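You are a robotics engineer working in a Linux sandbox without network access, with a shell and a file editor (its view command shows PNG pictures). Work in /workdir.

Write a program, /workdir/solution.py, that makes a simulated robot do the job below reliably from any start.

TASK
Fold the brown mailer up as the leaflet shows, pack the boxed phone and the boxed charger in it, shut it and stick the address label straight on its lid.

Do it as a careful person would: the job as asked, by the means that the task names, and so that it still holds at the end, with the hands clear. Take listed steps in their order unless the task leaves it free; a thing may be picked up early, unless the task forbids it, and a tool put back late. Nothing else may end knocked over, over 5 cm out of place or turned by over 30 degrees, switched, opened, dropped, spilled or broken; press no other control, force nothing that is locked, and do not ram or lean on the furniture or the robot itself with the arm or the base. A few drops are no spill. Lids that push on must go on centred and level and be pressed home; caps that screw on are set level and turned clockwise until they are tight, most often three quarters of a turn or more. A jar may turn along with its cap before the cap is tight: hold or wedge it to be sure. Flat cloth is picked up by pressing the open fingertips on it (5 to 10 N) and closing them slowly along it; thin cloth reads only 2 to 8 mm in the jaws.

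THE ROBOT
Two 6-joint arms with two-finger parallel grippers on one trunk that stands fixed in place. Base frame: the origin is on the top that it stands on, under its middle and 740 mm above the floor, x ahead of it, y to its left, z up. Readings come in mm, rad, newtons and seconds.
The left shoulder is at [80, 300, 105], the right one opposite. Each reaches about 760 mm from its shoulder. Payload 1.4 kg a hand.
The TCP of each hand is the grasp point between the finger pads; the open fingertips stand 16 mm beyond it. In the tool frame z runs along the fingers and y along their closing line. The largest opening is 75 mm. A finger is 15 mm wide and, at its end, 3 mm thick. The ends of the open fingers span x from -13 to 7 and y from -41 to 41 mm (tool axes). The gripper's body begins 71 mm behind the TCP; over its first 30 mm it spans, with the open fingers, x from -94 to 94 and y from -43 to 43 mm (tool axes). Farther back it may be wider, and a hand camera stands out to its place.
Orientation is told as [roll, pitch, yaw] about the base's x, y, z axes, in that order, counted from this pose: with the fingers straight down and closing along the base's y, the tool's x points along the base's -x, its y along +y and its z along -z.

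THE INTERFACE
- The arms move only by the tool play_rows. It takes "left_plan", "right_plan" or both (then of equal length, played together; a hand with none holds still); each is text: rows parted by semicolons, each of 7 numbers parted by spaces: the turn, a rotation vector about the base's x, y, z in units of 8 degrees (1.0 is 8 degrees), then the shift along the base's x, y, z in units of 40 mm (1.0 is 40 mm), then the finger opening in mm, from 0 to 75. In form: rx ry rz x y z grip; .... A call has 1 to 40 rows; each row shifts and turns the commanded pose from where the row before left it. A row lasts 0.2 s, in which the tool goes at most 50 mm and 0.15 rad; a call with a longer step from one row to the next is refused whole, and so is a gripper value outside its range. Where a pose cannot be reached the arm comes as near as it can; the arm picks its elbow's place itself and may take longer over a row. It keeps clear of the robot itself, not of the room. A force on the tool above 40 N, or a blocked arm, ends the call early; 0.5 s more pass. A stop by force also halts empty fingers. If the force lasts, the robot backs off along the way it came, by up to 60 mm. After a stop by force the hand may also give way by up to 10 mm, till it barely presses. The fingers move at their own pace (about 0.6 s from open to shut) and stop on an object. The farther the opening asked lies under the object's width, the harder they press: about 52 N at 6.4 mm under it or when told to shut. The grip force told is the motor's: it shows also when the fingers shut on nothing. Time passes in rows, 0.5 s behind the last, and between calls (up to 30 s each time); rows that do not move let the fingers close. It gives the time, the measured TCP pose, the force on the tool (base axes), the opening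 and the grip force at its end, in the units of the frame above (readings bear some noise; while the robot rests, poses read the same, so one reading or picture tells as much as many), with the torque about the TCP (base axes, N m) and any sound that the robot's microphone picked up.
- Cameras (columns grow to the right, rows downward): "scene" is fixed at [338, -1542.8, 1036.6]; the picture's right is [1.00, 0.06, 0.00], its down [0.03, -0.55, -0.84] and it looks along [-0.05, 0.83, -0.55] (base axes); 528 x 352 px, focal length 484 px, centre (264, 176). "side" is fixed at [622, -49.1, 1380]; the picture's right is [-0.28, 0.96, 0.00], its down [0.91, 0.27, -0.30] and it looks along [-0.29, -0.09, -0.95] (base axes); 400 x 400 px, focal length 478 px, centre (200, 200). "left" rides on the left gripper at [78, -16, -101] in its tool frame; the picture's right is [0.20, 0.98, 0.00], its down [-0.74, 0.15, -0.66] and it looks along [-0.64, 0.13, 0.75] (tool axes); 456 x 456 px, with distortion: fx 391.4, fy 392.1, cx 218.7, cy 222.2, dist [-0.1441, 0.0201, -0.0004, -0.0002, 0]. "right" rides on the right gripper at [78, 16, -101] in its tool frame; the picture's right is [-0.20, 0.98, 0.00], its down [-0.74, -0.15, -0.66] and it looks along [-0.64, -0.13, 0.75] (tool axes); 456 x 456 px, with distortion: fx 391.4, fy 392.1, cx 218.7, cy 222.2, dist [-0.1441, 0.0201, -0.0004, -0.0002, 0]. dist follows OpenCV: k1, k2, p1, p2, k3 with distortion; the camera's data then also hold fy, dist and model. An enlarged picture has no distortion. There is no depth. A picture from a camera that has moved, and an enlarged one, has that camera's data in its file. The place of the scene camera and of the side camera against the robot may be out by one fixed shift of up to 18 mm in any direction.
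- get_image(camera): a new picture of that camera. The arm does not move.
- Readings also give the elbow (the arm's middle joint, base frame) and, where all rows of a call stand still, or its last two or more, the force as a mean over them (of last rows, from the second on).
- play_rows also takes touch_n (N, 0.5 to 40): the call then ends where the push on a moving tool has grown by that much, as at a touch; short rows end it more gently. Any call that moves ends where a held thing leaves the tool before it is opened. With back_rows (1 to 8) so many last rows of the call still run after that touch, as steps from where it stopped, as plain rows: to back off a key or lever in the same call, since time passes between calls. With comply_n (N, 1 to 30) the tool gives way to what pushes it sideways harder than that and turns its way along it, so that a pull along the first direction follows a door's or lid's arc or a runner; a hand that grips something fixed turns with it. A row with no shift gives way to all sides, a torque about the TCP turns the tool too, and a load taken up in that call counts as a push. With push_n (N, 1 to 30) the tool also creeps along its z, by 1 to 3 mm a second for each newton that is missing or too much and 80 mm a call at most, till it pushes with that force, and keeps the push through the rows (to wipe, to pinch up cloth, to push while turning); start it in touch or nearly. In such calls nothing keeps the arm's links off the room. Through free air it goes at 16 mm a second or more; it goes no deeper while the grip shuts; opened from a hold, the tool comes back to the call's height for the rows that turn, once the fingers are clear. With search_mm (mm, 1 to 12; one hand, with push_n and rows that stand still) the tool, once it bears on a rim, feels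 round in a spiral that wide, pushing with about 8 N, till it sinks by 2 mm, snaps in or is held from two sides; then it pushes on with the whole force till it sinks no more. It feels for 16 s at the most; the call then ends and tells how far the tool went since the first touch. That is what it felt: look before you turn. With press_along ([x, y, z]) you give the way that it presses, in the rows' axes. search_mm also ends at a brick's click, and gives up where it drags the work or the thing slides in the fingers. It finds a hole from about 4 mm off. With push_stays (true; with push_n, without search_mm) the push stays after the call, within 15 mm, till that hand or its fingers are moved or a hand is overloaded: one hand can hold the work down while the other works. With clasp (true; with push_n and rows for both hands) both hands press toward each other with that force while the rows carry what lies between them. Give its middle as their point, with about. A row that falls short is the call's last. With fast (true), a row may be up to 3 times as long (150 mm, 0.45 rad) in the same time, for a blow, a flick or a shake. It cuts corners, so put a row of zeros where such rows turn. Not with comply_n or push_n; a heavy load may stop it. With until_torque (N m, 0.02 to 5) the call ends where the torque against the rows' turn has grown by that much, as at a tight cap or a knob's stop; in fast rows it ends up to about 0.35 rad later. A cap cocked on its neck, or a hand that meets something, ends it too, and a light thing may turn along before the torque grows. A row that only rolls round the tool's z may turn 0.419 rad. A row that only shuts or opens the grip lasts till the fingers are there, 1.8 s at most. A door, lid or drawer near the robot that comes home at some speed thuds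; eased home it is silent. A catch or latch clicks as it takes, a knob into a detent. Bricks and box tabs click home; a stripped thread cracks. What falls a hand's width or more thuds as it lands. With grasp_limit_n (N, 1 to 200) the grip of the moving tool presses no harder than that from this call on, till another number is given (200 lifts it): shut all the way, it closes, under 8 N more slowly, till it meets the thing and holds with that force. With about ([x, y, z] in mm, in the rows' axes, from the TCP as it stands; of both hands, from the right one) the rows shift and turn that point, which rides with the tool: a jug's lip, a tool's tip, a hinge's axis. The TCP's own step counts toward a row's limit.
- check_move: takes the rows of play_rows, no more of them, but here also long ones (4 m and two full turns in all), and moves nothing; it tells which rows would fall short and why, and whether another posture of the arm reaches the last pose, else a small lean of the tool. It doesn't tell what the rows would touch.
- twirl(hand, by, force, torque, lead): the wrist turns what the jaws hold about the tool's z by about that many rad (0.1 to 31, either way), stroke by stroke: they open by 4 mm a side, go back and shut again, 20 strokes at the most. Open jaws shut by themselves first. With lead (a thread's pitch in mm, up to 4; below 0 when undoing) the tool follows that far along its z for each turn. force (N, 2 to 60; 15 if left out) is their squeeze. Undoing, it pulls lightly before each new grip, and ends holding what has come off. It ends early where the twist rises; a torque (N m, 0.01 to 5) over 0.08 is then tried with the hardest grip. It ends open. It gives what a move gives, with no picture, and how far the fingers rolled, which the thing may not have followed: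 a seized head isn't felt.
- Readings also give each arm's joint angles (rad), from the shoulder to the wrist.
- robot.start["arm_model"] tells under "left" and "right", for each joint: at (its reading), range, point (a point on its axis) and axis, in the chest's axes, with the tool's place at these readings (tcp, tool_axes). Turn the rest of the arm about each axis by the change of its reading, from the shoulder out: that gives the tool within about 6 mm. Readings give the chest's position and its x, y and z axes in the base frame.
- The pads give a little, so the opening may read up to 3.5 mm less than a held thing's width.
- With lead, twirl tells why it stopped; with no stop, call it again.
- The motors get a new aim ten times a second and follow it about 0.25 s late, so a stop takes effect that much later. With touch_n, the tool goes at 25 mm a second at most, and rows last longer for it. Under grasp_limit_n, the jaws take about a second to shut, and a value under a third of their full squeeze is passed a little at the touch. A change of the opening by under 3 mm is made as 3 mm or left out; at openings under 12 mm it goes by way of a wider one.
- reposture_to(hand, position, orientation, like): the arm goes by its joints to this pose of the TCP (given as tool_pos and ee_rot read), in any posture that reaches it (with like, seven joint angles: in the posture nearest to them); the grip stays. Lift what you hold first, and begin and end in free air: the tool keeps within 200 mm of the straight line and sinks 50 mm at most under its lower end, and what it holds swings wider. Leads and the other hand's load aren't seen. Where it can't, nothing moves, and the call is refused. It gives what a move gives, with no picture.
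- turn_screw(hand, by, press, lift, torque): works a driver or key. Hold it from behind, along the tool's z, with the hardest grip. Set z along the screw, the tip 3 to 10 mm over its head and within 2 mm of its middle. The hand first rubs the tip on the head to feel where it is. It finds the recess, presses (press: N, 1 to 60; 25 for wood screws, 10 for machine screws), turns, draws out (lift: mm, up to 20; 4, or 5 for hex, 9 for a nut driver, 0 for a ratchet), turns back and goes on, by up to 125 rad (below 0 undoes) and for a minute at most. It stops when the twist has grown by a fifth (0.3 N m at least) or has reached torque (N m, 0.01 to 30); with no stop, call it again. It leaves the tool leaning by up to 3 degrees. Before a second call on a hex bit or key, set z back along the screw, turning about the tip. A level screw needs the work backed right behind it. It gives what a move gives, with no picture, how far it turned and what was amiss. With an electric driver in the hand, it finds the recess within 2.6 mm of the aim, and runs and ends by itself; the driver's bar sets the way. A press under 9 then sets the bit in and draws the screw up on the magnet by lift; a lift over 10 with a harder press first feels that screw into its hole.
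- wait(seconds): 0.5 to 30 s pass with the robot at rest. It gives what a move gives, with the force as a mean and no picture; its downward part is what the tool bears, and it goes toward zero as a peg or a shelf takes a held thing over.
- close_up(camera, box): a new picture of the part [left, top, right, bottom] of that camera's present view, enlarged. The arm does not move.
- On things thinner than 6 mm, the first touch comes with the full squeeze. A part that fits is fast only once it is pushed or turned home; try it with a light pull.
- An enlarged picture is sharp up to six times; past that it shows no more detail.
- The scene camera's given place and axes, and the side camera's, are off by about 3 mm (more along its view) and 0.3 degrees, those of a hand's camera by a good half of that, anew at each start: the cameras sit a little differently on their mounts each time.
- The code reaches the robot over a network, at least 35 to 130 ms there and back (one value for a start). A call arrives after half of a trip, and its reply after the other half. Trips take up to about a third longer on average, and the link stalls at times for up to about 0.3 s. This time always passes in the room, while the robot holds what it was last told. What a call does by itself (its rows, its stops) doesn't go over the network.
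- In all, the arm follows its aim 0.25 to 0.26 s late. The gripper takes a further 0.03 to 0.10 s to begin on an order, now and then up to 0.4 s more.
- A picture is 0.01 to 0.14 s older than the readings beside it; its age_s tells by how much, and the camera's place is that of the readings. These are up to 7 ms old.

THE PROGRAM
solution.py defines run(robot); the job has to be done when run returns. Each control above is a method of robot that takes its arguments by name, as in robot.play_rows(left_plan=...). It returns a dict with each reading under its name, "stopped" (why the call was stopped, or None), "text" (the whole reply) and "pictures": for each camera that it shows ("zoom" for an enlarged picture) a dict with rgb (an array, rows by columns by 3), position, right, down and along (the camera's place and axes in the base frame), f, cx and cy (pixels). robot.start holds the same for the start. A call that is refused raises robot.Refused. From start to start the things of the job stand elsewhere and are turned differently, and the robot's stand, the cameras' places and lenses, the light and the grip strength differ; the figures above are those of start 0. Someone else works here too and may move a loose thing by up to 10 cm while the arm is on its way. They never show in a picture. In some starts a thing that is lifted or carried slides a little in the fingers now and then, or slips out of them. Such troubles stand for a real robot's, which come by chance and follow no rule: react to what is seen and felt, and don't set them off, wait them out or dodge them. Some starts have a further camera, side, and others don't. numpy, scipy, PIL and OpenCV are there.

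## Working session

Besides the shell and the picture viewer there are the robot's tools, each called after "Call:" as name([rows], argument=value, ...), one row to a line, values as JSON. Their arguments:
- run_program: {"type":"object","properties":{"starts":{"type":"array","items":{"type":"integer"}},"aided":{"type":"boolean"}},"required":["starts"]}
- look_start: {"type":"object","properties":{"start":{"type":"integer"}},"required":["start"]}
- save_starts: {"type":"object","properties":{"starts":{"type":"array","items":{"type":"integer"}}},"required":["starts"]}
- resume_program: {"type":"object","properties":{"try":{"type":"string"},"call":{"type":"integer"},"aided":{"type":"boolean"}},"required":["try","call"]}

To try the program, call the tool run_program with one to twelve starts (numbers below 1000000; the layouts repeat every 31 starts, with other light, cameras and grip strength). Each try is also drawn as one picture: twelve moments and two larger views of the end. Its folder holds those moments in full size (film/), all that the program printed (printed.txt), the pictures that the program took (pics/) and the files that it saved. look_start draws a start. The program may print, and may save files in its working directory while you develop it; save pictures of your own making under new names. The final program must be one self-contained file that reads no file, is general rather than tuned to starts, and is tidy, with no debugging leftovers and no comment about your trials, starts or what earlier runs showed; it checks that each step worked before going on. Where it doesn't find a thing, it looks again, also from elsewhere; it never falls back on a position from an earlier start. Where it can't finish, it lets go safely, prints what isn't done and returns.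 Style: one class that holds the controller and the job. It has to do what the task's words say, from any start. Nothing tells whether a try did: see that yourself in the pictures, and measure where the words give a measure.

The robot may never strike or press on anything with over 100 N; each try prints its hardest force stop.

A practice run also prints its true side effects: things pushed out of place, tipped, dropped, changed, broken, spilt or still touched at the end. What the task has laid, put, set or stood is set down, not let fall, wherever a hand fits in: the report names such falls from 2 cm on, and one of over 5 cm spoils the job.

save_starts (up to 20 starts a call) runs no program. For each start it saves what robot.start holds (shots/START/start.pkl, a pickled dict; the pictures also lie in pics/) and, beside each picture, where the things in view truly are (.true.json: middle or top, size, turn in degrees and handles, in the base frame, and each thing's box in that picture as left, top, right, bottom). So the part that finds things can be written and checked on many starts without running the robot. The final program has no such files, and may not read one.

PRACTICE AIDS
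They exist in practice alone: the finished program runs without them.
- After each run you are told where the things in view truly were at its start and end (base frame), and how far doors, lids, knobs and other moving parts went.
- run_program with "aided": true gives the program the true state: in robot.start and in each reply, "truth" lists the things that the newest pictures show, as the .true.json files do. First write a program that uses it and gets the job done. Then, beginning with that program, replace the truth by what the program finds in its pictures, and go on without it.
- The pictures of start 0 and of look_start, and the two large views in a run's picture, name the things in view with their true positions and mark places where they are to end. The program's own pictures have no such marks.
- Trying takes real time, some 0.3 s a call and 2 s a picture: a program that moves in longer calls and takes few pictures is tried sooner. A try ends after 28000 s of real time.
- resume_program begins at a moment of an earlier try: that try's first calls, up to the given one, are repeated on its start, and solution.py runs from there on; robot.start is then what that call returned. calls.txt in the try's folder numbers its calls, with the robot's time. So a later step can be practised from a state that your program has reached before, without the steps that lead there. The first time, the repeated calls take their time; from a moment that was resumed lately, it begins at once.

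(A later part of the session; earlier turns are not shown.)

```bash
cd /workdir && cat src/b_arm.py src/c_plan.py
```

```text
class MailerJob:
    """The controller of both arms, what they see, and the job."""

    def __init__(self, robot):
        self.robot = robot
        self.reading = robot.start
        self.arms = {hand: self.arm_geometry(robot.start['arm_model'][hand]) for hand in HANDS}
        self.cameras = dict(robot.start['pictures'])
        self.fixed_cameras = [camera for camera in ('side', 'scene') if camera in self.cameras]
        self.errors = {part: np.zeros(6) for part in (*product(HANDS, ('joints', 'base', 'hand camera')),
                                                      *product(self.fixed_cameras, ['fixed camera']))}
        self.grip = {hand: np.clip(self.opening(hand), 0, 75) for hand in HANDS}
        self.aim, self.sent, self.heard = {}, {}, ''
        self.anchor(*HANDS)
        self.hand_camera = {hand: inverse(self.read_pose(hand)) @ eye_of(self.cameras[hand]) for hand in HANDS}
        self.sheet = self.flat_sheet()
        self.box, self.edge, self.wall = None, np.inf, self.arms['left'].foot[1] + 120
        self.folds = dict.fromkeys(HINGES, 0.0)
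        self.things, self.packed, self.load = {}, [], dict.fromkeys(HANDS, np.zeros((0, 4)))
        self.random = np.random.default_rng(0)

    # ---------------------------------------------------------------- kinematics

    def arm_geometry(self, model):
        """The arm's axes and links in the posture nearest to the model's that points the tool straight down."""
        chest = np.array(self.reading['chest position'])
        arm = Record(at=np.array(model['at'])[JOINTS], range=np.array(model['range'])[JOINTS].T,
                     point=np.array(model['point'])[JOINTS] + chest, axis=unit(np.array(model['axis'])[JOINTS]))
        home = vec(0, *arm.at[1:3], np.pi - arm.at[1:3].sum(), np.pi / 2, 0)
        links = self.links(arm, home)
        arm.rest = arm.at
        arm.at, arm.axis, arm.point = home, rotate(links, arm.axis), rotate(links, arm.point) + links[:, :3, 3]
        arm.tool = links[5] @ pose(rotation(rotation_vector(np.array(model['tool_axes']).T)), model['tcp'] + chest)
        arm.foot, wrist = arm.point[0] * [1, 1, 0], vec(*arm.point[5, :2], arm.point[4, 2])
        arm.plane = [complex(x - arm.foot[0], z) for x, _, z in (*arm.point[1:4], wrist)]
        arm.wrist = apply(inverse(arm.tool), wrist)
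        arm.sense = np.sign([arm.axis[0, 2], 1, 1, 1, arm.axis[4, 0], arm.axis[5, 2]])
        return arm

    @staticmethod
    def links(arm, joints):
        links = turn(arm.axis * np.degrees(joints - arm.at)[..., None], arm.point)
        for j in range(1, 6):
            links[..., j, :, :] = links[..., j - 1, :, :] @ links[..., j, :, :]
        return links

    def forward(self, hand, joints):
        return self.links(self.arms[hand], joints)[..., 5, :, :] @ self.arms[hand].tool

    def solve(self, hand, target):
        """The joint angles of a pose, and by how many degrees they stay within their ranges."""
        arm = self.arms[hand]
        wrist = apply(target, arm.wrist) - arm.foot
        heading = np.arctan2(wrist[..., 1], wrist[..., 0])
        axes = target[..., :3, :3] * np.diag(TOOL_DOWN)
        level = (axes[..., 0, :] + 1j * axes[..., 1, :]) * np.exp(-1j * heading)[..., None]
        pitch = np.arctan2(level[..., 2].real, axes[..., 2, 2])
        swing = -np.arcsin(np.clip(level[..., 2].imag, -1, 1))
        spin = np.arctan2(level[..., 0].imag, level[..., 1].imag)
        shoulder, elbow, knuckle, centre = arm.plane
        upper, fore = elbow - shoulder, knuckle - elbow
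        span = norm(wrist[..., :2]) + 1j * wrist[..., 2] + (knuckle - centre) * np.exp(-1j * pitch) - shoulder
        cosine = (abs(span) ** 2 - abs(upper) ** 2 - abs(fore) ** 2) / (2 * abs(upper) * abs(fore))
        bend = np.angle(fore / upper) + np.arccos(np.clip(cosine, -1, 1))
        lift = -np.angle(span / (upper + fore * np.exp(-1j * bend)))
        joints = arm.at + arm.sense * vec(heading, lift, bend, pitch - lift - bend, swing, spin)
        room = np.degrees(np.minimum(joints - arm.range[0], arm.range[1] - joints).min(-1))
        return joints, np.min([room, 100 * (0.95 - cosine), self.unfolded(joints)], 0)

    @staticmethod
    def unfolded(joints):
        """By how many degrees the elbow may bend further before the hand meets its own arm."""
        return 169 - np.degrees(joints[..., 2] + joints[..., 3] / 2)

    def sag(self, hand, joints):
        """How far the arm's own weight bends each joint beyond its reading."""
        arm = self.arms[hand]
        links, point = self.links(arm, joints), arm.point
        middles = np.array([point[0], (point[1] + point[2]) / 2, (point[2] + point[3]) / 2 + [40, 0, 0], point[4],
                            point[5] + [0, 0, 20], point[5] + [-5, 0, -50]])
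        borne = np.triu(np.ones((6, 6))) * vec(0, 1.3, 0.9, 0.45, 0.35, 0.7) * 9.81e-3
        lever = (borne @ (rotate(links, middles) + links[..., :3, 3])
                 - borne.sum(1)[:, None] * (rotate(links, point) + links[..., :3, 3]))
        return SAG_PER_NM * np.cross(lever, rotate(links, arm.axis))[..., 2]

    def correction(self, hand, joints):
        """The motion from where the TCP reads at these joint angles to where it truly is.

        The joints' offsets turn the tool in its resting posture, but don't shift it there.
        """
        arm, offsets = self.arms[hand], np.radians(self.errors[hand, 'joints'])
        bent, base = joints + offsets + np.radians(self.sag(hand, joints)), BASE_LEAN + self.errors[hand, 'base']
        true, read, true_rest, read_rest = self.forward(hand, np.array([bent, joints, arm.rest + offsets, arm.rest]))
        return shift(base[3:] - (true_rest - read_rest)[:3, 3]) @ turn(base[:3], arm.foot) @ true @ inverse(read)

    # ---------------------------------------------------------------- readings

    def joints(self, hand):
        return np.array(self.reading[hand + '_joint angles'])[JOINTS]

    def read_pose(self, hand):
        axes = Rotation.from_euler('xyz', self.reading[hand + '_ee_rot']).as_matrix()
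        return pose(axes @ TOOL_DOWN, self.reading[hand + '_tool_pos'])

    def tool(self, hand):
        return self.correction(hand, self.joints(hand)) @ self.read_pose(hand)

    def tip(self, hand):
        return apply(self.tool(hand), TIP)

    def lag(self, hand):
        return apply(self.aim[hand], TIP) - self.tip(hand)

    def force(self, hand):
        return np.array(self.reading.get(hand + '_mean force', self.reading[hand + '_wrist_force']))

    def opening(self, hand):
        return self.reading[hand + '_gripper_width']

    def take(self, reply):
        self.reading = reply
        self.heard += ' '.join(re.findall('heard:.*', reply['text']))

    def wait(self, seconds):
        self.take(self.robot.wait(seconds=seconds))

    # ---------------------------------------------------------------- motion

    def anchor(self, *hands):
        """Count the next rows from where the hands have got to."""
        for hand in hands:
            self.aim[hand], self.sent[hand] = self.tool(hand), self.read_pose(hand)

    def command(self, hand, target):
        """The pose to ask for so that the TCP truly gets to the target."""
        asked = target
        for _ in range(2):
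            asked = inverse(self.correction(hand, self.solve(hand, asked)[0])) @ target
        return asked

    def row(self, hand, target, opening):
        last = self.sent[hand]
        if not np.allclose(target, self.aim[hand], atol=1e-6):
            self.sent[hand] = self.command(hand, target)
        self.aim[hand], self.grip[hand] = target, opening
        numbers = [*rotation_vector(self.sent[hand] @ inverse(last)) / 8, *(self.sent[hand] - last)[:3, 3] / 40]
        return ' '.join(f'{number:.5f}' for number in numbers) + f' {opening:.1f}'

    def move(self, hand, *path, grip=None, step=10.0, rest=0, **options):
        """Take a hand through poses in rows of `step` mm, and return whether it got to the end.

        `grip` is an opening to take at once, or a list of openings to reach along with the poses.
        """
        path = path or [self.aim[hand]]
        grips = np.broadcast_to(self.grip[hand] if grip is None else grip, len(path))
        rows = [(self.aim[hand], self.grip[hand] if np.ndim(grip) else grips[0])]
        for target, opening in zip(path, grips):
            last, was = rows[-1]
            count = max(norm((target - last)[:3, 3]) / step, norm(rotation_vector(target @ inverse(last))) / min(7, step))
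            parts = np.linspace(0, 1, int(count) + 2)[1:]
            rows += zip(between(last, target, parts), was + parts * (opening - was))
        rows = rows[1:] + rows[-1:] * rest
        for first in range(0, len(rows), 40):
            plan = ';'.join(self.row(hand, *row) for row in rows[first:first + 40])
            self.take(self.robot.play_rows(**{hand + '_plan': plan}, **options))
            if self.reading['stopped'] or 'out of reach' in self.reading['text']:
                self.anchor(hand)
                slipped = re.search(r'row (\d+).*left the tool', self.reading['text'])
                if not slipped:
                    return False
                poses, openings = zip(*rows[first + int(slipped[1]):] or rows[-1:])
                return self.move(hand, *poses, grip=openings, step=1.2 * step, **options)
        return True

    def nudge(self, hand, offset, **options):
        return self.move(hand, shift(offset) @ self.aim[hand], **options)

    def strain(self, hand, goal, most, grip=None, within=2.5):
        """Lead the command ahead of a loaded tool, by `most` mm at the most, until its tip is at the goal."""
        for share in (0.75, 1, 1):
            lead = share * self.lag(hand)
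            if not self.move(hand, shift(lead * most / max(most, norm(lead))) @ goal, grip=grip, step=4):
                return False
            if norm(apply(goal, TIP) - self.tip(hand)) < within:
                break
        return True

    def press(self, hand, force, rows=9):
        """Bear on what lies just below the fingers, and keep bearing on it."""
        return self.move(hand, rest=rows, push_n=force, press_along=[0, 0, -1], push_stays=True)

    def rise(self, hand, height):
        self.anchor(hand)
        return self.nudge(hand, vec(0, 0, height), step=12)

    def withdraw(self, hand, distance):
        self.anchor(hand)
        return self.move(hand, backed(self.aim[hand], distance), step=12)

    # ---------------------------------------------------------------- keeping clear

    def balls(self, hand, target, joints, opening):
        """The hand and its arm as balls; the first four are the ends of the fingers."""
        arm = self.arms[hand]
        parts = np.vstack([np.repeat(FINGER, 2, 0), PALM, vec(*HAND_CAMERA) * [1, -OUTWARD[hand], 1, 1],
                           self.load[hand]])
        finger = np.r_[np.tile(SIDES, len(FINGER)), np.zeros(len(parts) - 2 * len(FINGER))]
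        parts[finger < 0, 1] *= -1
        spread = np.multiply.outer(opening, finger / 2)[..., None] * target[..., None, :3, 1]
        lift, bend, pitch = np.moveaxis(np.exp(-1j * np.cumsum((joints - arm.at)[..., 1:4, None], -2)), -2, 0)
        shoulder, elbow, knuckle, wrist = arm.plane
        upper, fore = (elbow - shoulder) * lift, (knuckle - elbow) * bend
        spots = shoulder + np.concatenate([upper * np.linspace(0, 1, 5), upper + fore * np.linspace(0.06 + 0.2j, 1, 6),
                                           upper + fore + (wrist - knuckle + vec(0, 62)) * pitch], -1)
        level = spots.real * np.exp(1j * arm.sense[0] * joints[..., :1])
        centres = np.concatenate([apply(target, parts[:, :3]) + spread,
                                  arm.foot + vec(level.real, level.imag, spots.imag)], -2)
        return vec(*np.moveaxis(centres, -1, 0), np.r_[parts[:, 3], np.full(spots.shape[-1], 40.0)])

    def balls_at(self, hand, target, opening=0.0):
        return self.balls(hand, target, self.solve(hand, target)[0], opening)

    def balls_now(self, hand):
        return self.balls(hand, self.tool(hand), self.joints(hand), self.opening(hand))

    def room_blocks(self, skip=()):
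        """The table, the robot's pole, all that lies behind and beside the robot, and the things on the table."""
        top = 0 if self.things else SIZES['feeder'][2]
        blocks = [block(WORLD, (-500, -1500, -60), (min(self.edge, 900), 1500, top)),
                  block(WORLD, (-50, -50, 0), (50, 50, 900)), block(WORLD, (-500, -1500, 0), (-60, 1500, 500)),
                  block(WORLD, (-500, self.wall - 8, -300), (1500, 1500, 900))]
        return blocks + [block(frame, np.multiply(SIZES[name], (-0.5, -0.5, 0)), np.multiply(SIZES[name], (0.5, 0.5, 1)))
                         for name, frame in self.things.items() if name not in skip]

    def surroundings(self, box=None, folds=None, skip=()):
        """The room's blocks and the mailer's panels, as they are or as they will be."""
        box, blocks = self.box if box is None else box, self.room_blocks(skip)
        for name, panel in panel_poses({**self.folds, **(folds or {})}).items():
            if name not in skip and box is not None:
                low, high = np.min(PANELS[name][3], 0), np.max(PANELS[name][3], 0) - (25 * (name[0] == 'wing'), 0)
                blocks.append(block(box @ panel, (*low, 0), (*high, CARD)))
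        return np.stack(np.broadcast_arrays(*blocks, WORLD if box is None else box)[:-1], -3)

    def trouble(self, hand, target, blocks, opening=0.0, other=None, margin=5.0):
        """Zero where the arm reaches a pose with room to spare, and the greater the less it does."""
        joints, room = self.solve(hand, target)
        balls = self.balls(hand, target, joints, opening)
        trouble = short_of(room, margin) ** 2 + (short_of(gaps(balls[..., 4:, :], blocks), margin) ** 2).sum(-1) / 4
        return trouble if other is None else trouble + short_of(apart(balls, other), margin + 4) ** 2 / 4

    def route(self, hand, first, last, blocks, opening):
        """Poses through free air from one pose to another, along which every joint turns evenly; None if none."""
        weight, (low, high) = np.degrees(vec(7, 7, 6, 4, 3.5, 2)), self.arms[hand].range
        ends, other = np.clip(self.solve(hand, np.array([first, last]))[0], low, high), self.balls_now(OTHER[hand])

        def steps(a, b, size):
            return np.linspace(a, b, int(norm((b - a) * weight) / size) + 2)[1:]

        def clearance(joints):
            balls = self.balls(hand, self.forward(hand, joints), joints, opening)
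            return np.min([gaps(balls, blocks).min(-1), apart(balls, other) + 8, 6 * self.unfolded(joints)], 0)

        def free(a, b, margin):
            joints = steps(a, b, 18)
            near_ends = (end_gaps - 2 + 0.1 * norm((joints[:, None] - ends) * weight)).min(1)
            return (clearance(joints) >= np.minimum(margin, near_ends)).all()

        def sample():
            lifted = shift(vec(*self.random.normal(0, 60, 2), self.random.uniform(0, 220))) @ between(
                first, last, np.clip(self.random.uniform(-0.3, 1.3), 0, 1))
            spread = self.random.normal(0, self.random.choice([0.1, 0.3, 0.6]), 6)
            return np.clip(self.solve(hand, lifted)[0] + spread, low + 0.07, high - 0.07)

        def search(margin, tries):
            if free(*ends, margin):
                return list(ends)
            trees = [[[end]] for end in ends]
            for _ in range(tries):
                joints, reached = sample(), []
                for tree in trees:
                    way = tree[norm((np.array([way[-1] for way in tree]) - joints) * weight).argmin()]
                    for end in (joints, steps(way[-1], joints, 90)[0]):
                        if free(way[-1], end, margin):
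                            tree.append(way + [end])
                            reached += [tree[-1]] * (end is joints)
                            break
                if len(reached) == 2:
                    return shorten(reached[0] + reached[1][-2::-1], margin)
            return None

        def shorten(way, margin):
            for _ in range(4):
                way = way[:1] + [q for a, b in zip(way, way[1:]) for q in steps(a, b, 90)]
                short, k = way[:1], 0
                while k < len(way) - 1:
                    k = next(n for n in range(len(way) - 1, k, -1) if n == k + 1 or free(way[k], way[n], margin))
                    short.append(way[k])
                way = short[::-1]
            return way

        end_gaps = clearance(ends)
        way = search(24, 150) or search(12, 300) or search(4, 400)
        return way and [*self.forward(hand, np.vstack([steps(a, b, 42) for a, b in zip(way, way[1:])]))[:-1], last]

    def travel(self, hand, goal, grip=None, blocks=None):
        """Move a hand through free air, and make up for what the arm falls short."""
        self.anchor(hand)
        opening = self.grip[hand] if grip is None else grip
        path = self.route(hand, self.aim[hand], goal, self.surroundings() if blocks is None else blocks, opening)
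        require(path, f'the {hand} arm finds no free way')
        require(self.move(hand, *path, grip=grip, step=45), f'the {hand} arm was stopped on its way')
        self.anchor(hand)
        if norm(self.tip(hand) - apply(goal, TIP)) > 2.5:
            self.move(hand, goal)
```

```bash
cd /workdir && cat src/d_see.py src/e_find.py src/e_look.py
```

```text
    # ---------------------------------------------------------------- pictures

    def view(self, camera, picture):
        """A picture as the logarithms of its colours, at twice its size and blank where the robot is in the way."""
        rgb, focal, centre = picture['rgb'], vec(picture['f'], picture.get('fy', picture['f'])), vec(picture['cx'], picture['cy'])
        if 'dist' in picture:
            lens = np.array([[focal[0], 0, centre[0]], [0, focal[1], centre[1]], [0, 0, 1]])
            rgb = cv2.undistort(rgb, lens, np.array(picture['dist'], float))
        colour = cv2.resize(np.log(cv2.GaussianBlur(rgb.astype(np.float32), (0, 0), 0.7) + 6), None, fx=2, fy=2)
        view = Record(camera=camera, colour=colour, focal=2 * focal, centre=2 * centre, given=eye_of(picture),
                      joints=self.joints(camera) if camera in HANDS else None)
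        view.eye = self.eye(view)
        pixels = grid(*[np.arange(4, size, 8) for size in colour.shape[:2]])[:, ::-1]
        rays = rotate(view.eye, vec(*((pixels - view.centre) / view.focal).T, 1))
        stands = [(-z / 4, 0, z, 50 if z < 60 else 25) for z in range(0, 900, 30)]
        stands += [(*self.arms[hand].foot[:2], z, 42) for hand in HANDS for z in (10, 60, 110)]
        robot = hidden(view.eye[:3, 3], rays, np.vstack([stands, *map(self.balls_now, HANDS)]))
        robot = robot.reshape(len(range(4, len(colour), 8)), -1).astype(np.uint8)
        colour[cv2.resize(robot, colour.shape[1::-1], interpolation=cv2.INTER_NEAREST) > 0] = np.nan
        colour[[0, -1]] = colour[:, [0, -1]] = np.nan
        return view

    def eye(self, view):
        """Where the camera of a view truly stood."""
        if view.camera not in HANDS:
            return view.given @ from_six(self.errors[view.camera, 'fixed camera'])
        return self.correction(view.camera, view.joints) @ view.given @ from_six(self.errors[view.camera, 'hand camera'])

    def snap(self, camera):
        return self.view(camera, self.robot.get_image(camera=camera)['pictures'][camera])

    def zoom(self, camera, points, margin=30.0):
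        """An enlarged view of some points by a fixed camera."""
        picture = self.cameras[camera]
        size = np.array(picture['rgb'].shape[1::-1])
        local = apply(inverse(eye_of(picture)), points)
        pixels = picture['f'] * local[:, :2] / local[:, 2:] + (picture['cx'], picture['cy'])
        share = ((np.ptp(pixels, axis=0) / 2 + picture['f'] * margin / local[:, 2].mean()) / size).max()
        half = size * np.clip(share, 1 / 12, 1 / 2)
        middle = np.clip((pixels.min(0) + pixels.max(0)) / 2, half, size - half)
        reply = self.robot.close_up(camera=camera, box=[int(k) for k in (*middle - half, *middle + half)])
        return self.view(camera, reply['pictures']['zoom'])

    def park(self, hand, points, blocks=None, balls=None):
        """Take a hand to where it hides the least of some points from the fixed cameras, clear of blocks and balls."""
        heading, radius, height = grid(np.arange(-10, 100, 15) * OUTWARD[hand], (190, 250, 320), (170, 230, 290)).T
        places = self.arms[hand].foot + vec(radius * cos(heading), radius * sin(heading), height)
        axes = tool_axes(heading + 180, (radius + 1.6 * height - 470) / 7)
        poses = np.array([self.tool(hand), *tip_pose(axes, places)])
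        joints = self.solve(hand, poses)[0]
        shade = [hidden(eye, points - eye, self.balls(hand, poses, joints, self.grip[hand])).mean(-1)
                 for eye in (eye_of(self.cameras[camera])[:3, 3] for camera in self.fixed_cameras)]
        trouble = self.trouble(hand, poses, self.surroundings() if blocks is None else blocks, self.grip[hand],
                               self.balls_now(OTHER[hand]) if balls is None else balls, 15)
        best = np.argmin(np.dot((20, 10)[:len(shade)], shade) + norm(joints - joints[0]) / 2 + trouble / 20)
        if best:
            self.travel(hand, poses[best])

    # ---------------------------------------------------------------- outlines

    @staticmethod
    def flat_sheet():
        """Points on the edges of all panels, and a map of which panel lies at each half millimetre of the blank."""
        chart, edges = np.full((1300, 1300), 255, np.uint8), []
        for panel, (*_, corners) in enumerate(PANELS.values()):
            cv2.fillPoly(chart, [np.int32(2 * np.array(corners)[:, ::-1] + 650)], panel)
            edges += [(*point, *way, panel) for point, way in zip(*along_lines([*corners, corners[0]], 5))]
        edges = np.array(edges)
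        return Record(chart=chart, points=edges[:, :3], ways=edges[:, 3:6], panel=edges[:, 6].astype(int))

    def mailer_points(self, box=None, folds=None):
        panels = np.array(list(panel_poses({**self.folds, **(folds or {})}).values()))[self.sheet.panel]
        return apply(self.box if box is None else box, rotate(panels, self.sheet.points) + panels[:, :3, 3])

    def mailer_outline(self, view, box, folds):
        """The edges of the faces that a camera sees, with their insides to the left."""
        sheet, eye = self.sheet, view.eye[:3, 3]
        panels = box @ np.array(list(panel_poses(folds).values()))
        eyes = apply(inverse(panels), eye)
        facing = np.sign(eyes[sheet.panel, 2])
        own = panels[sheet.panel]
        points = rotate(own, sheet.points + np.cross(sheet.ways, WORLD[2, :3]) + vec(0, 0, CARD * (facing > 0))) + own[:, :3, 3]
        ways, sight = rotate(own, sheet.ways) * facing[:, None], unit(points - eye)

        def depths(probes):
            """How far behind each probe every panel lies in the line of sight; infinite where it does not."""
            rays = apply(inverse(panels), probes) - eyes[:, None]
            part = (CARD / 2 - eyes[:, None, 2]) / (rays[..., 2] + 1e-9)
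            x, y = np.moveaxis(np.clip(2 * (eyes[:, None] + part[..., None] * rays) + 650, 0, 1299).astype(int), -1, 0)[:2]
            return np.where(sheet.chart[x, y] == np.arange(len(panels))[:, None], (part - 1) * norm(probes - eye), np.inf)

        across = unit(np.cross(sight, ways))
        within, beyond = depths(points - 1.5 * across), depths(points + 3 * across).min(0)
        within[sheet.panel, np.arange(len(points))] = np.inf
        seen = (within.min(0) > -1) & (beyond > 8)
        return Record(points=points, ways=ways, seen=seen, tint=BROWN * np.isinf(beyond)[:, None],
                      shade=np.isfinite(beyond) / 0.3)

    @staticmethod
    def thing_outline(name, frame, spacing=5.0):
        lines = [(*point, *way, *tint) for corners, tint in LOOKS[name]
                 for point, way in zip(*along_lines(corners, spacing))]
        points, ways, tint = np.split(np.array(lines), 3, 1)
        return Record(points=apply(frame, points + vec(0, 0, SIZES[name][2])), ways=rotate(frame, ways), tint=tint,
                      seen=np.ones(len(lines), bool), shade=np.zeros(len(lines)))

    @staticmethod
    def edge_outline(*corners):
        points, ways = along_lines(corners, 8)
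        return Record(points=points, ways=ways, tint=np.tile(CREAM, (len(points), 1)), seen=np.ones(len(points), bool),
                      shade=np.zeros(len(points)))

    # ---------------------------------------------------------------- matching outlines to pictures

    @staticmethod
    def project(view, points):
        local = apply(inverse(view.eye), points)
        scale = view.focal / np.maximum(local[..., 2:], 1)
        return scale * local[..., :2] + view.centre, scale

    def contrast(self, view, outline, offsets, span, motion=WORLD):
        """How well the colours step across an outline shifted outward by each offset; NaN where it isn't seen.

        Also returns the outline's pixels and the pixel step of one millimetre outward.
        """
        points = apply(motion, outline.points)
        pixels, scale = self.project(view, points)
        ahead = unit(self.project(view, apply(motion, outline.points + outline.ways))[0] - pixels)
        outward = scale * vec(-ahead[..., 1], ahead[..., 0])
        colours = []
        for side in (-1, 1):
            spots = pixels[..., None, :] + outward[..., None, :] * (
                np.array(offsets)[:, None] + side * np.maximum(span, 3 / scale[..., None, :1]))
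            spots = np.clip(spots, 0, np.subtract(view.colour.shape[1::-1], 1)).astype(int)
            colours.append(view.colour[spots[..., 1], spots[..., 0]])
        step = colours[0] - colours[1]
        strength = (step * outline.tint[:, None]).sum(-1) + outline.shade[:, None] * abs(step @ BRIGHT)
        return np.where(outline.seen[:, None], strength, np.nan), pixels, outward

    def support(self, views, outline, slack=2.0):
        """The contrast, from 0 to 1, at each point of an outline that one of the views shows."""
        offsets = np.linspace(-slack, slack, 5)
        found = np.concatenate([self.contrast(view, outline(view), offsets, 2.0)[0].max(1) for view in views])
        return np.clip(found[np.isfinite(found)], 0, 1)

    def search(self, views, outline, motions, span):
        """The motion that takes an outline to where the views show it best."""
        scores = np.zeros(len(motions))
        for view in views:
            edges = outline(view)
            few = np.flatnonzero(edges.seen & (edges.shade == 0))
            edges = Record(**{key: part[few[::1 + len(few) // 60]] for key, part in vars(edges).items()})
            for first in range(0, len(motions), 2000):
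                strength = self.contrast(view, edges, [0], span, motions[first:first + 2000])[0]
                scores[first:first + 2000] += np.nansum(np.clip(strength, -0.5, 1) - 0.2, (1, 2))
        return motions[scores.argmax()]

    def fit(self, views, outline, spread, reaches):
        """The change, of about the given spread, that lays `outline(view, change)` on the edges in the views.

        Also returns how much the edges tell about it, as the inverse of its covariance.
        """
        change, prior = np.zeros(len(spread)), np.diag(np.asarray(spread, float) ** -2)
        for reach in reaches:
            slopes, misses, weights = [], [], []
            offsets = np.linspace(-reach, reach, 1 + 2 * min(30, int(2 * reach)))
            for view in views:
                strength, pixels, outward = self.contrast(view, outline(view, change), offsets, max(1.5, reach / 8))
                best = (np.nan_to_num(strength) * np.exp(-0.5 * (offsets / reach) ** 2)).argmax(1)
                peak = strength[np.arange(len(best)), best]
                found = (peak > 0.35) & (np.isfinite(strength).mean(1) > 0.6)
                moved = [self.project(view, outline(view, change + 0.2 * way).points)[0] for way in np.eye(len(change))]
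                slopes.append((((moved - pixels) * outward).sum(-1) / 0.2 / (outward ** 2).sum(-1).clip(1e-9)).T[found])
                misses.append(offsets[best][found])
                weights.append(np.minimum(peak[found], 1))
            slope, miss, weight = map(np.concatenate, (slopes, misses, weights))
            step = np.zeros(len(change))
            for width in np.geomspace(reach, max(1, reach / 5), 6):
                trust = weight / (1 + ((miss - slope @ step) / width) ** 2) / max(2, reach / 2) ** 2
                information = slope.T @ (slope * trust[:, None])
                step = np.linalg.solve(information + prior, slope.T @ (trust * miss) - prior @ change)
            change = change + step
        return change, information

    # ---------------------------------------------------------------- finding things

    def find_blank(self, view):
        """Take the flat blank to be where a view shows it, and return whether it does."""
        self.box = flat_pose(250, 0, 0)
        for xs, ys, yaws, span in ((range(-120, 140, 20), range(-480, 500, 20), range(0, 360, 8), 16),
                                   (range(-18, 19, 6), range(-18, 19, 6), range(-8, 9, 2), 6)):
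            motions = self.box @ flat_pose(*grid(xs, ys, yaws).T) @ inverse(self.box)
            self.box = self.search([view], lambda _: self.mailer_outline(view, self.box, {}), motions, span) @ self.box
        support = self.support([view], lambda _: self.mailer_outline(view, self.box, {}), 6)
        return len(support) > 100 and support.mean() > 0.5

    def sight(self, view, reaches):
        """The mailer's pose in a camera's frame, and the weights that its six numbers deserve."""
        seen = inverse(view.eye) @ self.box
        spread = (3, 3, 3, 12, 12, 12) if view.camera in HANDS else (0.4, 0.4, 1, 12, 12, 12)
        change, information = self.fit(
            [view], lambda _, change: self.mailer_outline(view, view.eye @ from_six(change) @ seen, self.folds),
            spread, reaches)
        seen = from_six(change) @ seen
        support = self.support([view], lambda _: self.mailer_outline(view, view.eye @ seen, self.folds))
        doubt = np.linalg.inv(information + 1e-4 * np.eye(6)) + np.diag(np.repeat((0.1, 0.6), 3) ** 2)
        return seen, np.linalg.cholesky(np.linalg.inv(doubt)).T * (len(support) > 40 and support.mean() > 0.6)

    def calibrate(self, views, reaches):
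        """Find the errors of the arms and the cameras, and the mailer's pose, that agree best with the views."""
        sights = [self.sight(view, reaches) for view in views]
        box, doubts = self.box, [DOUBTS[kind] for _, kind in self.errors]

        def misses(numbers):
            self.box = box @ flat_pose(*numbers[:3])
            self.errors = dict(zip(self.errors, numbers[3:].reshape(-1, 6)))
            shifts = [rotate(eye_of(self.cameras[name]), self.errors[name, 'fixed camera'][3:])
                      for name in self.fixed_cameras]
            seen = [weights @ six_numbers(inverse(self.eye(view)) @ self.box @ inverse(place))
                    for view, (place, weights) in zip(views, sights)]
            return np.concatenate([*[miss / (1 + miss @ miss / 20) ** 0.25 for miss in seen], numbers[:3] / 100,
                                   numbers[3:] / np.ravel(doubts), (shifts[0] - shifts[-1]) / 6])

        misses(least_squares(misses, np.concatenate([(0, 0, 0), *self.errors.values()]), max_nfev=6).x)
        for view in views:
            view.eye = self.eye(view)
        return [view for view, (_, weights) in zip(views, sights) if weights.any()]

    def viewpoints(self, hand, points, count):
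        """Unlike postures well over the table, in which a hand's camera sees many of some points."""
        x, y, z, camera, lean, roll = self.random.uniform((-100, -330, 95, 0, -45, -50), (230, 330, 240, 360, 40, 50),
                                                          (30000, 6)).T
        poses = tip_pose(tool_axes(camera, lean, roll), self.box[:3, 3] + vec(x, y, z))
        poses = poses[(self.solve(hand, poses)[1] > 10) & (norm(poses[:, :2, 3] - self.arms[hand].foot[:2]) > 240)][:2000]
        poses = poses[self.trouble(hand, poses, self.surroundings(), 0, self.balls_now(OTHER[hand]), 10) == 0]
        local = apply(inverse(poses @ self.hand_camera[hand]), points)
        x, y = np.moveaxis(local[..., :2] / np.maximum(local[..., 2:], 1), -1, 0)
        worth = np.minimum(0.7, ((abs(x) < 0.52) & (y > -0.52) & (y < 0.3) & (local[..., 2] < 550)).mean(1))
        joints, chosen, unlike = self.solve(hand, poses)[0], [], np.full(len(poses), 3.0)
        for _ in range(count):
            chosen.append(np.argmax(worth ** 1.5 * unlike))
            unlike = np.minimum(unlike, norm((joints - joints[chosen[-1]]) * (2, 2, 2, 1.5, 1.5, 0.5)))
        return poses[sorted(chosen, key=lambda k: joints[k, 5])]

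    def find_edge(self, views, ends, way, distances):
        """How far from a line, in the given direction, the views show an edge of the table; None if they don't."""
        way = vec(*way, 0)
        far = self.search(views, lambda _: self.edge_outline(*ends), shift(np.outer(distances, way)), 6)[:3, 3] @ way

        def outline(_, change=(0,)):
            return self.edge_outline(*(ends + (far + change[0]) * way[:2]))

        far += self.fit(views, outline, [10], (8, 4))[0][0]
        support = self.support(views, outline, 8)
        return far if len(support) > 15 and support.mean() > 0.6 else None

    def find_table(self, views):
        """Find the table's front edge, and its left end, where the wall stands."""
        self.edge = self.find_edge(views, [(0, -650), (0, self.wall)], (1, 0), range(250, 600, 4)) or self.edge
        self.wall = self.find_edge(views, [(min(self.edge, 600), 0), (-50, 0)], (0, 1), range(400, 1000, 4)) or self.wall

    def find_thing(self, name, views, near=None):
        """Look for a thing on the whole table, or near a pose. Returns whether the views show it."""
        frame = WORLD if near is None else near
        sweeps = [(range(40, 460, 12), range(-850, 620, 12), range(0, 360, 18), 9) if near is None else
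                  (range(-130, 131, 10), range(-130, 131, 10), range(0, 360, 12), 8),
                  (range(-12, 13, 3), range(-12, 13, 3), range(-16, 17, 4), 4)]
        for xs, ys, yaws, span in sweeps:
            motions = frame @ flat_pose(*grid(xs, ys, yaws).T) @ inverse(frame)
            frame = self.search(views, lambda _: self.thing_outline(name, frame, 16), motions, span) @ frame
        frame = frame @ flat_pose(*self.fit(
            views, lambda _, change: self.thing_outline(name, frame @ flat_pose(*change)), (6, 6, 6), (6, 3))[0])
        support = self.support(views, lambda _: self.thing_outline(name, frame), 3)
        found = len(support) > 30 and support.mean() > 0.65
        if found:
            self.things[name] = frame
            if name == 'label':
                self.things['feeder'] = frame @ shift((-LABEL_ON_FEEDER, 0, 0))
        return found

    def survey(self):
        """Find the blank, learn the arms' and the cameras' errors from it, and find the table's edge and the things."""
        views = [self.view(camera, picture) for camera, picture in self.cameras.items()]
        require(any(self.find_blank(view) for view in views if view.camera not in HANDS), 'the mailer was not found')
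        points = self.mailer_points()[::6]
        self.find_table(views)
        for hand in HANDS:
            self.park(hand, points)
        close = [self.zoom(camera, points) for camera in self.fixed_cameras]
        for hand in HANDS:
            for viewpoint in self.viewpoints(hand, points, 8):
                self.travel(hand, viewpoint, 0)
                close.append(self.snap(hand))
            self.park(hand, points)
        self.calibrate(close, (30, 20, 12, 6, 3))
        self.calibrate(close, (10, 5, 3))
        views += [self.snap(camera) for camera in self.fixed_cameras]
        for view in views:
            view.eye = self.eye(view)
        self.find_table(views + close)
        for name in LOOKS:
            self.find_thing(name, [view for view in views if view.camera not in HANDS])

    def look(self):
        points = self.mailer_points()[::6]
        for hand in HANDS:
            self.park(hand, points)
        views = [self.zoom(camera, points) for camera in self.fixed_cameras]

    def look_at(self, name, hand):
        views = [self.snap(hand)]
```

```bash
cd /workdir && cat src/f_place.py src/z_dev.py
```

```text
    # ---------------------------------------------------------------- choosing a way and a place

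    def overhang(self, at, targets, margin):
        """The cost of a stop below the table's top that isn't well beyond its edge."""
        return short_of(apply(targets, at.point)[..., 0] - self.edge, margin + 11) ** 2 / 4 * (at.place[2] < 0)

    def screen(self, option, hand, boxes, margin):
        """Roughly what a way would cost a hand with the mailer at each of many poses."""
        worst, hold = np.zeros(len(boxes)), option.hold

        def judge(hand, at, choices, costs, skip):
            live = np.flatnonzero(worst < HOPELESS)
            targets = boxes[live, None] @ choices
            costs = costs + short_of(self.solve(hand, targets)[1], margin) ** 2
            best = targets[np.arange(len(live)), costs.argmin(1)]
            costs = costs.min(1) + self.overhang(at, best, margin)
            hopeful = costs < HOPELESS
            blocks = self.surroundings(boxes[live[hopeful]], at.folds, {*PANELS} - {'lid', 'flap'} | {*skip})
            balls = self.balls_at(hand, best[hopeful], at.opening)[:, 5::2]
            costs[hopeful] += (short_of(gaps(balls, blocks), margin - 6) ** 2).sum(-1) / 4
            worst[live] = np.maximum(worst[live], costs)

        for at in option.stops[2::2] + option.stops[:2]:
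            turns = np.unique(np.vstack([(0, 0, 0), np.diag(at.give), -np.diag(at.give)]), axis=0)
            judge(hand, at, tip_pose(at.axes @ rotation(turns), at.place, at.point), turns.any(1), option.skip)
        if hold:
            axes = hold.axes[::1 + 4 * (len(hold.axes) > 40)]
            judge(OTHER[hand], stop(hold.spot, None, folds=option.stops[hold.start].folds), tip_pose(axes, hold.spot),
                  3 + 3 * axes[:, 2, 2], hold.skip)
        return worst + option.cost

    def plan(self, hand, stops, skip, box, margin):
        """The poses of a hand's stops, each turned from its wished axes no more than it must be, and their costs."""
        poses, costs = [], []
        for at in stops:
            blocks, change = self.surroundings(box, at.folds, skip), np.zeros(3)
            turns = np.unique(grid(*[(-1, 0, 1)] * 3) * np.minimum(at.give, 20), axis=0)
            for size in (0, 1, 0.7, 0.35, 0.15):
                changes = change + size * turns[:None if size else 1]
                targets = box @ tip_pose(at.axes @ rotation(changes), at.place, at.point)
                cost = (self.trouble(hand, targets, blocks, at.opening, None, margin)
                        + ((changes / np.maximum(at.give, 1e-6)) ** 2).sum(1))
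                change = changes[cost.argmin()]
                if cost.min() < 0.05:
                    break
            poses.append(targets[cost.argmin()])
            costs.append(cost.min() + self.overhang(at, poses[-1], margin))
        return np.array(poses), np.array(costs)

    def plan_hold(self, task, margin):
        """The other hand's pose that holds the mailer best and is clear of the work, and its cost."""
        hold, hand = task.way.hold, OTHER[task.hand]
        offsets = np.unique(grid((-1, 0, 1), (-1, -0.5, 0, 0.5, 1), [0]) * hold.play, axis=0)
        poses = task.box @ tip_pose(hold.axes[:, None], hold.spot + offsets).reshape(-1, 4, 4)
        costs = np.add.outer(3 + 3 * hold.axes[:, 2, 2], (norm(offsets) / 35) ** 2).ravel()
        costs += (short_of(self.solve(hand, poses)[1], margin + 3) ** 2
                  + short_of(self.solve(hand, backed(poses, 60))[1], 3) ** 2
                  + short_of(self.edge - apply(poses, TIP)[:, 0], 20 * bool(hold.force)) ** 2)
        worst = np.zeros(len(poses))
        for k in range(hold.start, len(task.poses)):
            live = np.argsort(costs + worst)[:max(40, 400 >> k - hold.start)]
            poses, costs, worst, at = poses[live], costs[live], worst[live], task.way.stops[k]
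            blocks = self.surroundings(task.box, at.folds, hold.skip)
            busy = self.balls_at(task.hand, task.poses[k], at.opening)
            worst = np.maximum(worst, self.trouble(hand, poses, blocks, 0, busy, margin))
        best = np.argmin(costs + worst)
        return poses[best], costs[best] + worst[best]

    def best_task(self, ways, box, margin):
        """The cheapest of some ways with the mailer at a pose, planned for both hands."""
        options = [(option, hand) for option in ways for hand in option.hands]
        rough, best = [self.screen(*option, box[None], margin)[0] for option in options], Record(cost=np.inf)
        for k in np.argsort(rough)[:4]:
            if rough[k] < min(HOPELESS, best.cost - 1):
                option, hand = options[k]
                poses, costs = self.plan(hand, option.stops, option.skip, box, margin)
                task = Record(way=option, hand=hand, box=box, poses=poses, hold=None, cost=option.cost + costs.max())
                if option.hold and task.cost < HOPELESS:
                    task.hold, cost = self.plan_hold(task, margin)
                    task.cost += cost
                best = min(best, task, key=lambda task: task.cost)
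        return best

    def outlook(self, ways, boxes, margin):
        return np.min([self.screen(option, hand, boxes, margin) for option in ways for hand in option.hands]
                      + [np.full(len(boxes), np.inf)], 0)

    def leeway(self, boxes):
        """How far the mailer at each pose is from the things around it, and from tipping over the table's edge."""
        points = self.mailer_points(WORLD)[::3]
        stands = [block(shift(foot), (-50, -50, 8), (50, 50, 400)) for foot in (
            (0, 0, 0), *[self.arms[hand].foot for hand in HANDS])]
        low = vec(*np.moveaxis(apply(boxes, points), -1, 0), 0)
        return np.min([gaps(low, np.array(self.room_blocks()[3:])).min(-1),
                       gaps(low[:, points[:, 2] > 12], np.array(stands)).min(-1, initial=99),
                       self.edge - 40 - apply(boxes, points.mean(0))[:, 0]], 0)

    def places(self, yaws):
        """Poses where the mailer may lie, turned by these angles; the first is the present one. Also their leeway."""
        x, y, yaw = grid(np.arange(-195, 200, 15), np.arange(-540, 541, 30), yaws).T
        boxes = flat_pose(x + self.box[0, 3], y + self.box[1, 3], yaw + yaw_of(self.box))
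        order = np.argsort(norm(vec(x, y, yaw)))
        within = (boxes[order, 0, 3] > 205) & (abs(boxes[order, 1, 3]) < 420) & (boxes[order, 0, 3] < self.edge)
        boxes = boxes[order[within | (order == order[0])]]
        leeway = np.concatenate([self.leeway(part) for part in np.array_split(boxes, 20)])
        free = leeway > min(3, leeway[0] - 1)
        return boxes[free], leeway[free]

    def pinchable(self):
        return self.folds['front'] > 50 and self.folds['lid'] < 25

    def grips(self):
        """Poses in the mailer's frame by which a hand takes it along: astride its front wall, or pressed on it."""
        if self.pinchable():
            side, along, lean = grid(SIDES, (-25, 25, 55), (0, 14, 28)).T
            return tip_pose(tool_axes(90 * side, lean), vec(66.4 + 35 * cos(self.folds['front']), side * along, 36.5))
        axes = tool_axes(*grid(range(0, 360, 45), (0, 16, 32)).T)
        return tip_pose(axes, vec(0, 0, 72) if self.folds['lid'] > 80 else vec(-40, 0, 8))

    def carries(self):
        """Where the mailer can be brought, at what cost, and a function that brings it to one of these places."""
        boxes, leeway = self.places(range(-180, 180, 10) if self.pinchable() else range(-70, 71, 10))
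        count, yaws = len(boxes), yaw_of(boxes)
        spots = vec(boxes[:, 0, 3] / 15, boxes[:, 1, 3] / 30, 5.73 * cos(yaws), 5.73 * sin(yaws))
        first, second = cKDTree(spots).query_pairs(1.75, output_type='ndarray').T
        lengths = (norm(spots[first] - spots[second]) / (12 if self.pinchable() else 4)
                   + (short_of(leeway[first] + leeway[second], 36) / 25) ** 2)
        blocks = self.surroundings(boxes, skip=set(PANELS) - ({'lid', 'flap'} if self.folds['lid'] < 80 else {'floor'}))
        grips, edges = [None, *product(HANDS, self.grips())], []
        for layer, (hand, grip) in enumerate(grips[1:], 1):
            able = (self.solve(hand, boxes @ grip)[1] > 6) & (self.solve(hand, boxes @ backed(grip, 45))[1] > 2)
            able[able] = gaps(self.balls_at(hand, boxes[able] @ grip)[:, 5::2], blocks[able]).min(-1) > 8
            able &= apply(boxes @ grip, TIP)[:, 0] < self.edge - 45 + 150 * self.pinchable()
            both, here = able[first] & able[second], np.flatnonzero(able)
            edges += [vec(count * layer + first[both], count * layer + second[both], lengths[both]),
                      vec(here, count * layer + here, 4 + 2 * grip[2, 2])]
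        starts, ends, lengths = np.concatenate(edges).T
        graph = csr_matrix((lengths, (starts.astype(int), ends.astype(int))), (count * len(grips),) * 2)
        costs, before = dijkstra(graph, False, 0, return_predecessors=True)

        def bring(node):
            path = [node]
            while path[0]:
                path.insert(0, before[path[0]])
            for layer, nodes in groupby(path, lambda node: node // count):
                if layer and not self.carry(*grips[layer], boxes[np.array([*nodes]) % count]):
                    break

        return boxes, costs[:count] + (short_of(leeway, 20) / 10) ** 2, bring

    def find_place(self, ways, later, limit):
        """A function that brings the mailer to where a step and those after it go best; None if none beats `limit`."""
        boxes, costs, bring = self.carries()
        nodes, own = np.flatnonzero(costs[1:] < limit) + 1, np.full(len(boxes), np.inf)
        own[nodes] = self.outlook(ways, boxes[nodes], 9)
        nodes = np.flatnonzero(own < HOPELESS)
        costs[nodes] += self.prospect(later, boxes[nodes], 9)
        hopes, best = costs + own, None
        for _ in range(25):
            node = hopes.argmin()
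            if hopes[node] > limit - 1:
                break
            cost = self.best_task(ways, boxes[node], 8).cost
            if cost < HOPELESS and cost + costs[node] < limit:
                best, limit = partial(bring, node), cost + costs[node]
            unlike = norm(vec(*(boxes - boxes[node])[:, :2, 3].T / 40, wrap(yaw_of(boxes) - yaw_of(boxes[node])) / 14))
            hopes += np.clip(cost - own[node], 0, 20) * np.exp(-unlike ** 2)
            hopes[node] = np.inf
        return best

    def prospect(self, later, boxes, margin):
        """What it costs that later steps go badly, or not at all, with the mailer at each pose."""
        return sum(np.minimum(step.weight, self.outlook(step.ways(), boxes, margin) / 2) for step in later)

    # ---------------------------------------------------------------- doing a task

    def make_room(self, hand, poses, blocks=None):
        """Park the other hand clear of where this one is about to go."""
        balls = self.balls_at(hand, np.array([self.tool(hand), *poses]), 40).reshape(-1, 4)
        self.park(OTHER[hand], self.mailer_points()[::12], blocks, balls)

    def set_hold(self, task):
        hand = OTHER[task.hand]
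        self.travel(hand, backed(task.hold, 60), 0)
        require(self.move(hand, task.hold, step=10), 'the holding hand was stopped')
        if task.way.hold.force:
            self.press(hand, task.way.hold.force)

    def follow(self, task):
        """Take a hand through its stops. Where it is stopped, it goes back the way it came."""
        hand, stops, hold = task.hand, task.way.stops, task.way.hold
        if hold and not hold.start:
            self.set_hold(task)
        else:
            self.make_room(hand, task.poses)
        self.travel(hand, task.poses[0], stops[0].opening)
        first, openings = 1, [at.opening for at in stops]
        for end, at in enumerate(stops[1:], 2):
            if not (at.firm or at.then or end == len(stops) or stops[end].firm):
                continue
            poses, grips = task.poses[first:end], openings[first:end]
            if not (self.strain(hand, poses[0], at.firm, grips) if at.firm else
                    self.move(hand, *poses, grip=grips, step=8)):
                reached = first + norm((poses - self.tool(hand))[:, :3, 3]).argmin()
                self.move(hand, *task.poses[reached - 1::-1], grip=openings[reached - 1::-1], step=8)
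                break
            if at.then:
                at.then(task)
            first = end
        else:
            self.folds.update(task.way.result)
        if hold and norm((self.tool(OTHER[hand]) - task.hold)[:3, 3]) < 40:
            self.withdraw(OTHER[hand], 60)

    def pause(self, seconds):
        return lambda task: self.wait(seconds)

    def carry(self, hand, grip, boxes):
        """Slide the mailer through poses by a grip, and return whether it came to the last."""
        self.make_room(hand, boxes[::2] @ grip, self.surroundings(boxes[::2]).reshape(-1, 4, 4))
        self.travel(hand, self.box @ backed(grip, 45), 40 if self.pinchable() else 75)
        poses = np.array([self.box, *boxes[1:]]) @ grip
        if self.move(hand, poses[0], step=10):
            if self.pinchable():
                self.move(hand, grip=0)
                self.move(hand, *raised(poses, 7), poses[-1], step=9)
            else:
                pressed = {'push_n': 8, 'press_along': [0, 0, -1], 'step': 5}
                self.move(hand, *poses[[0] * 5], *poses, **pressed)
                self.nudge(hand, self.lag(hand) * (1, 1, 0), rest=2, **pressed)
            box = self.tool(hand) @ inverse(grip)
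            self.box = flat_pose(*box[:2, 3], yaw_of(box))
        self.move(hand, grip=max(30, self.grip[hand]))
        self.withdraw(hand, 50)
        self.look()
        return norm((self.box - boxes[-1])[:2, 3]) < 20 and abs(wrap(yaw_of(self.box) - yaw_of(boxes[-1]))) < 10

import pickle, base64, traceback, zlib, time
np.set_printoptions(precision=1, suppress=True, linewidth=200)
SKIP=('left_','right_','time','chest','right joints','left joints','hardest press','stops so far')
NAMES={'front wall':'front','back wall':'back','lid':'lid','tuck flap':'flap'}
for w,s_ in(('left',-1),('right',1)):
    NAMES.update({w+' front ear':('front ear',s_),w+' back ear':('back ear',s_),w+' outer wall':('outer',s_),w+' wall top':('rim',s_),w+' inner wall':('inner',s_)})
TN={'phone':'boxed phone','charger':'boxed charger','label':'address label','feeder':'label feeder'}
def short(k): return k if isinstance(k,str) else ''.join(w[0] for w in k[0].split())+'+-'[k[1]<0]
def true_state(truth,near):
    m=truth['brown mailer']; y=yaw_of(near); F={}
    for k,t in truth.items():
        if 'now' in t: F[NAMES.get(k) or (('wing',-1 if 'left' in k else 1) if 'left' in k or 'right' in k else 'flap')]=t['now'] or 0.
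    return flat_pose(m['centre'][0],m['centre'][1],y+wrap(m['yaw']-90-y,180)),F
def xyy(M): return np.r_[M[:2,3],yaw_of(M)]
class Proxy:
    def __init__(s,robot,dev): s.r,s.d=robot,dev; s.start=robot.start; s.Refused=robot.Refused
    def __getattr__(s,name):
        def call(**k):
            r=getattr(s.r,name)(**k); s.d.n+=1; s.d.note(r); return r
        return call
class Dev(MailerJob):
    def __init__(s,robot):
        s.f=open('log.txt','w'); s.rec=[]; s.n=0; s.truth={}; s.shown=0; s.dry='dry' in vars(type(robot)); robot=Proxy(robot,s)
        if 'STATE' in globals():
            s.__dict__.update(pickle.loads(zlib.decompress(base64.b64decode(STATE)))); s.robot=robot; s.reading=robot.start; s.sheet=s.flat_sheet()
        else: MailerJob.__init__(s,robot)
        s.note(robot.start)
    def log(s,*a): print(*a,file=s.f,flush=True)
    def at(s): return f"#{s.n} {s.reading['time']:.0f}s"
    def note(s,r):
        for t in r.get('truth',[]) or []: s.truth[t['name'].replace('brown mailer ','')]=dict(t,at=s.n)
    def take(s,r):
        MailerJob.take(s,r)
        extra=[l for l in r['text'].split('\n') if not l.startswith(SKIP) and 'changed by as much' not in l and l.strip()]
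        if extra: s.log('   >>',s.at(),' | '.join(extra).replace('; the commanded pose is now the measured one','').replace(' (the readings are from after the stop)','')[:200])
    def state(s,tag='',hands=HANDS):
        for h in hands:
            R=s.box[:3,:3].T
            s.log(f"{s.at()} {tag} {h[0]} tip{apply(inverse(s.box),s.tip(h))} lag{R@s.lag(h)} F{R@s.force(h)} w{s.opening(h)}")
    def view(s,cam,p):
        s.rec.append(dict(cam=cam,pic=dict(p,rgb=cv2.imencode('.png',p['rgb'][:,:,::-1])[1]),n=s.n,r={k:v for k,v in s.reading.items() if k not in('pictures','text','truth','arm_model')},truth=dict(s.truth),box=s.box,folds=dict(s.folds),things=dict(s.things),edge=s.edge,err=dict(s.errors),wall=s.wall))
        return MailerJob.view(s,cam,p)
    def angles(s,tag=''):
        if 'brown mailer' not in s.truth: return s.log(f'  E{s.at()}',tag,xyy(s.box),' '.join(f'{short(k)}={v:.0f}' for k,v in s.folds.items() if abs(v)>3))
        B,F=true_state(s.truth,s.box); d=xyy(s.box)-xyy(B); d[2]=wrap(d[2])
        s.log(f'  T{s.at()}',tag,xyy(B).round(),'err',d,*['TILT',s.truth['brown mailer']['tilt']]*bool(s.truth['brown mailer']['tilt']),' '.join(f"{short(k)}={F[k]:.0f}"+(f'({s.folds[k]-F[k]:+.0f})' if abs(s.folds[k]-F[k])>3.5 else '') for k in HINGES if k in F and max(abs(F[k]),abs(s.folds[k]))>4))
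    def misses(s):
        out=[]
        for n,F in s.things.items():
            T=s.truth.get(TN.get(n))
            if T and n!='feeder': out.append(f"{n} {np.r_[F[:2,3]-T['centre'][:2],wrap(yaw_of(F)-T['yaw']+90*(n=='label'),180)]}")
        return ' '.join(out)
    def mark(s,name):
        s.wait(0.5)
        st={k:v for k,v in s.__dict__.items() if k not in('robot','f','rec','reading','shown','sheet','dry')}
        st['cameras']={k:dict(v,rgb=np.zeros(v['rgb'].shape,np.uint8)) for k,v in s.cameras.items()}
        open(f'mark_{name}.txt','w').write(f'{s.n}\n'+base64.b64encode(zlib.compress(pickle.dumps(st))).decode())
    def sync(s,things=()):
        s.box,F=true_state(s.truth,s.box); s.folds.update(F)
        for n in things:
            x=s.truth.get(TN[n])
            if x: s.things[n]=flat_pose(*x['centre'][:2],x['yaw']-90*(n=='label')+90*(n!='label' and x['size'][1]>x['size'][0]))
            if n=='label': s.things['feeder']=s.things['label']@shift((-LABEL_ON_FEEDER,0,0))
    def survey(s):
        if s.box is not None: return
        MailerJob.survey(s); s.angles('survey'); s.log('  edge',round(s.edge),'wall',round(s.wall),s.misses())
        if CHEAT: s.sync(LOOKS)
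    def look(s):
        MailerJob.look(s); s.angles()
        if CHEAT: s.sync()
    def look_at(s,name,hand):
        MailerJob.look_at(s,name,hand); s.log('  at',s.misses())
        if CHEAT: s.sync([name])
    def carry(s,hand,grip,boxes):
        s.log(s.at(),'carry',hand[0],apply(grip,TIP).round(),'to',xyy(boxes[-1]).round()); return MailerJob.carry(s,hand,grip,boxes)
    def follow(s,task):
        H=task.hold; s.log(s.at(),'do',task.hand[0],f'cost {task.cost:.1f}/{task.way.cost:.1f}',*([] if H is None else ['hold',apply(inverse(task.box)@H,TIP).round()]))
        for k,at in enumerate(task.way.stops):
            if (at.firm or at.then) and PEEK:
                def then(task,old=at.then,k=k):
                    if old: old(task)
                    s.zoom('side',s.mailer_points()[::6]); s.state(f'  stop{k}',[task.hand]); s.angles()
                task.way.stops[k]=Record(**dict(vars(at),then=then))
        MailerJob.follow(s,task)
    def carry_out(s,step,later):
        if step.done(): return
        s.k=getattr(s,'k',0)+1; s.mark(f'{s.k:02}'); s.log(f'== {s.k}',step.name,s.at())
        if s.k>LAST: raise KeyboardInterrupt
        MailerJob.carry_out(s,step,later)
CHEAT=True; PEEK=False; LAST=99
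def exp(c): c.work()
def tb():
    import sys; e=sys.exc_info(); return 'EXC '+repr(e[1])[:200]+' '+'>'.join(f'{f.name}:{f.lineno}' for f in traceback.extract_tb(e[2])[1:])
def run(robot):
    c=Dev(robot); t=time.time()
    try: exp(c)
    except BaseException: c.log(tb())
    finally: c.log('end',c.at(),f'real {time.time()-t:.0f} cpu {time.process_time():.0f}'); pickle.dump(c.rec,open('rec.pkl','wb'))
```

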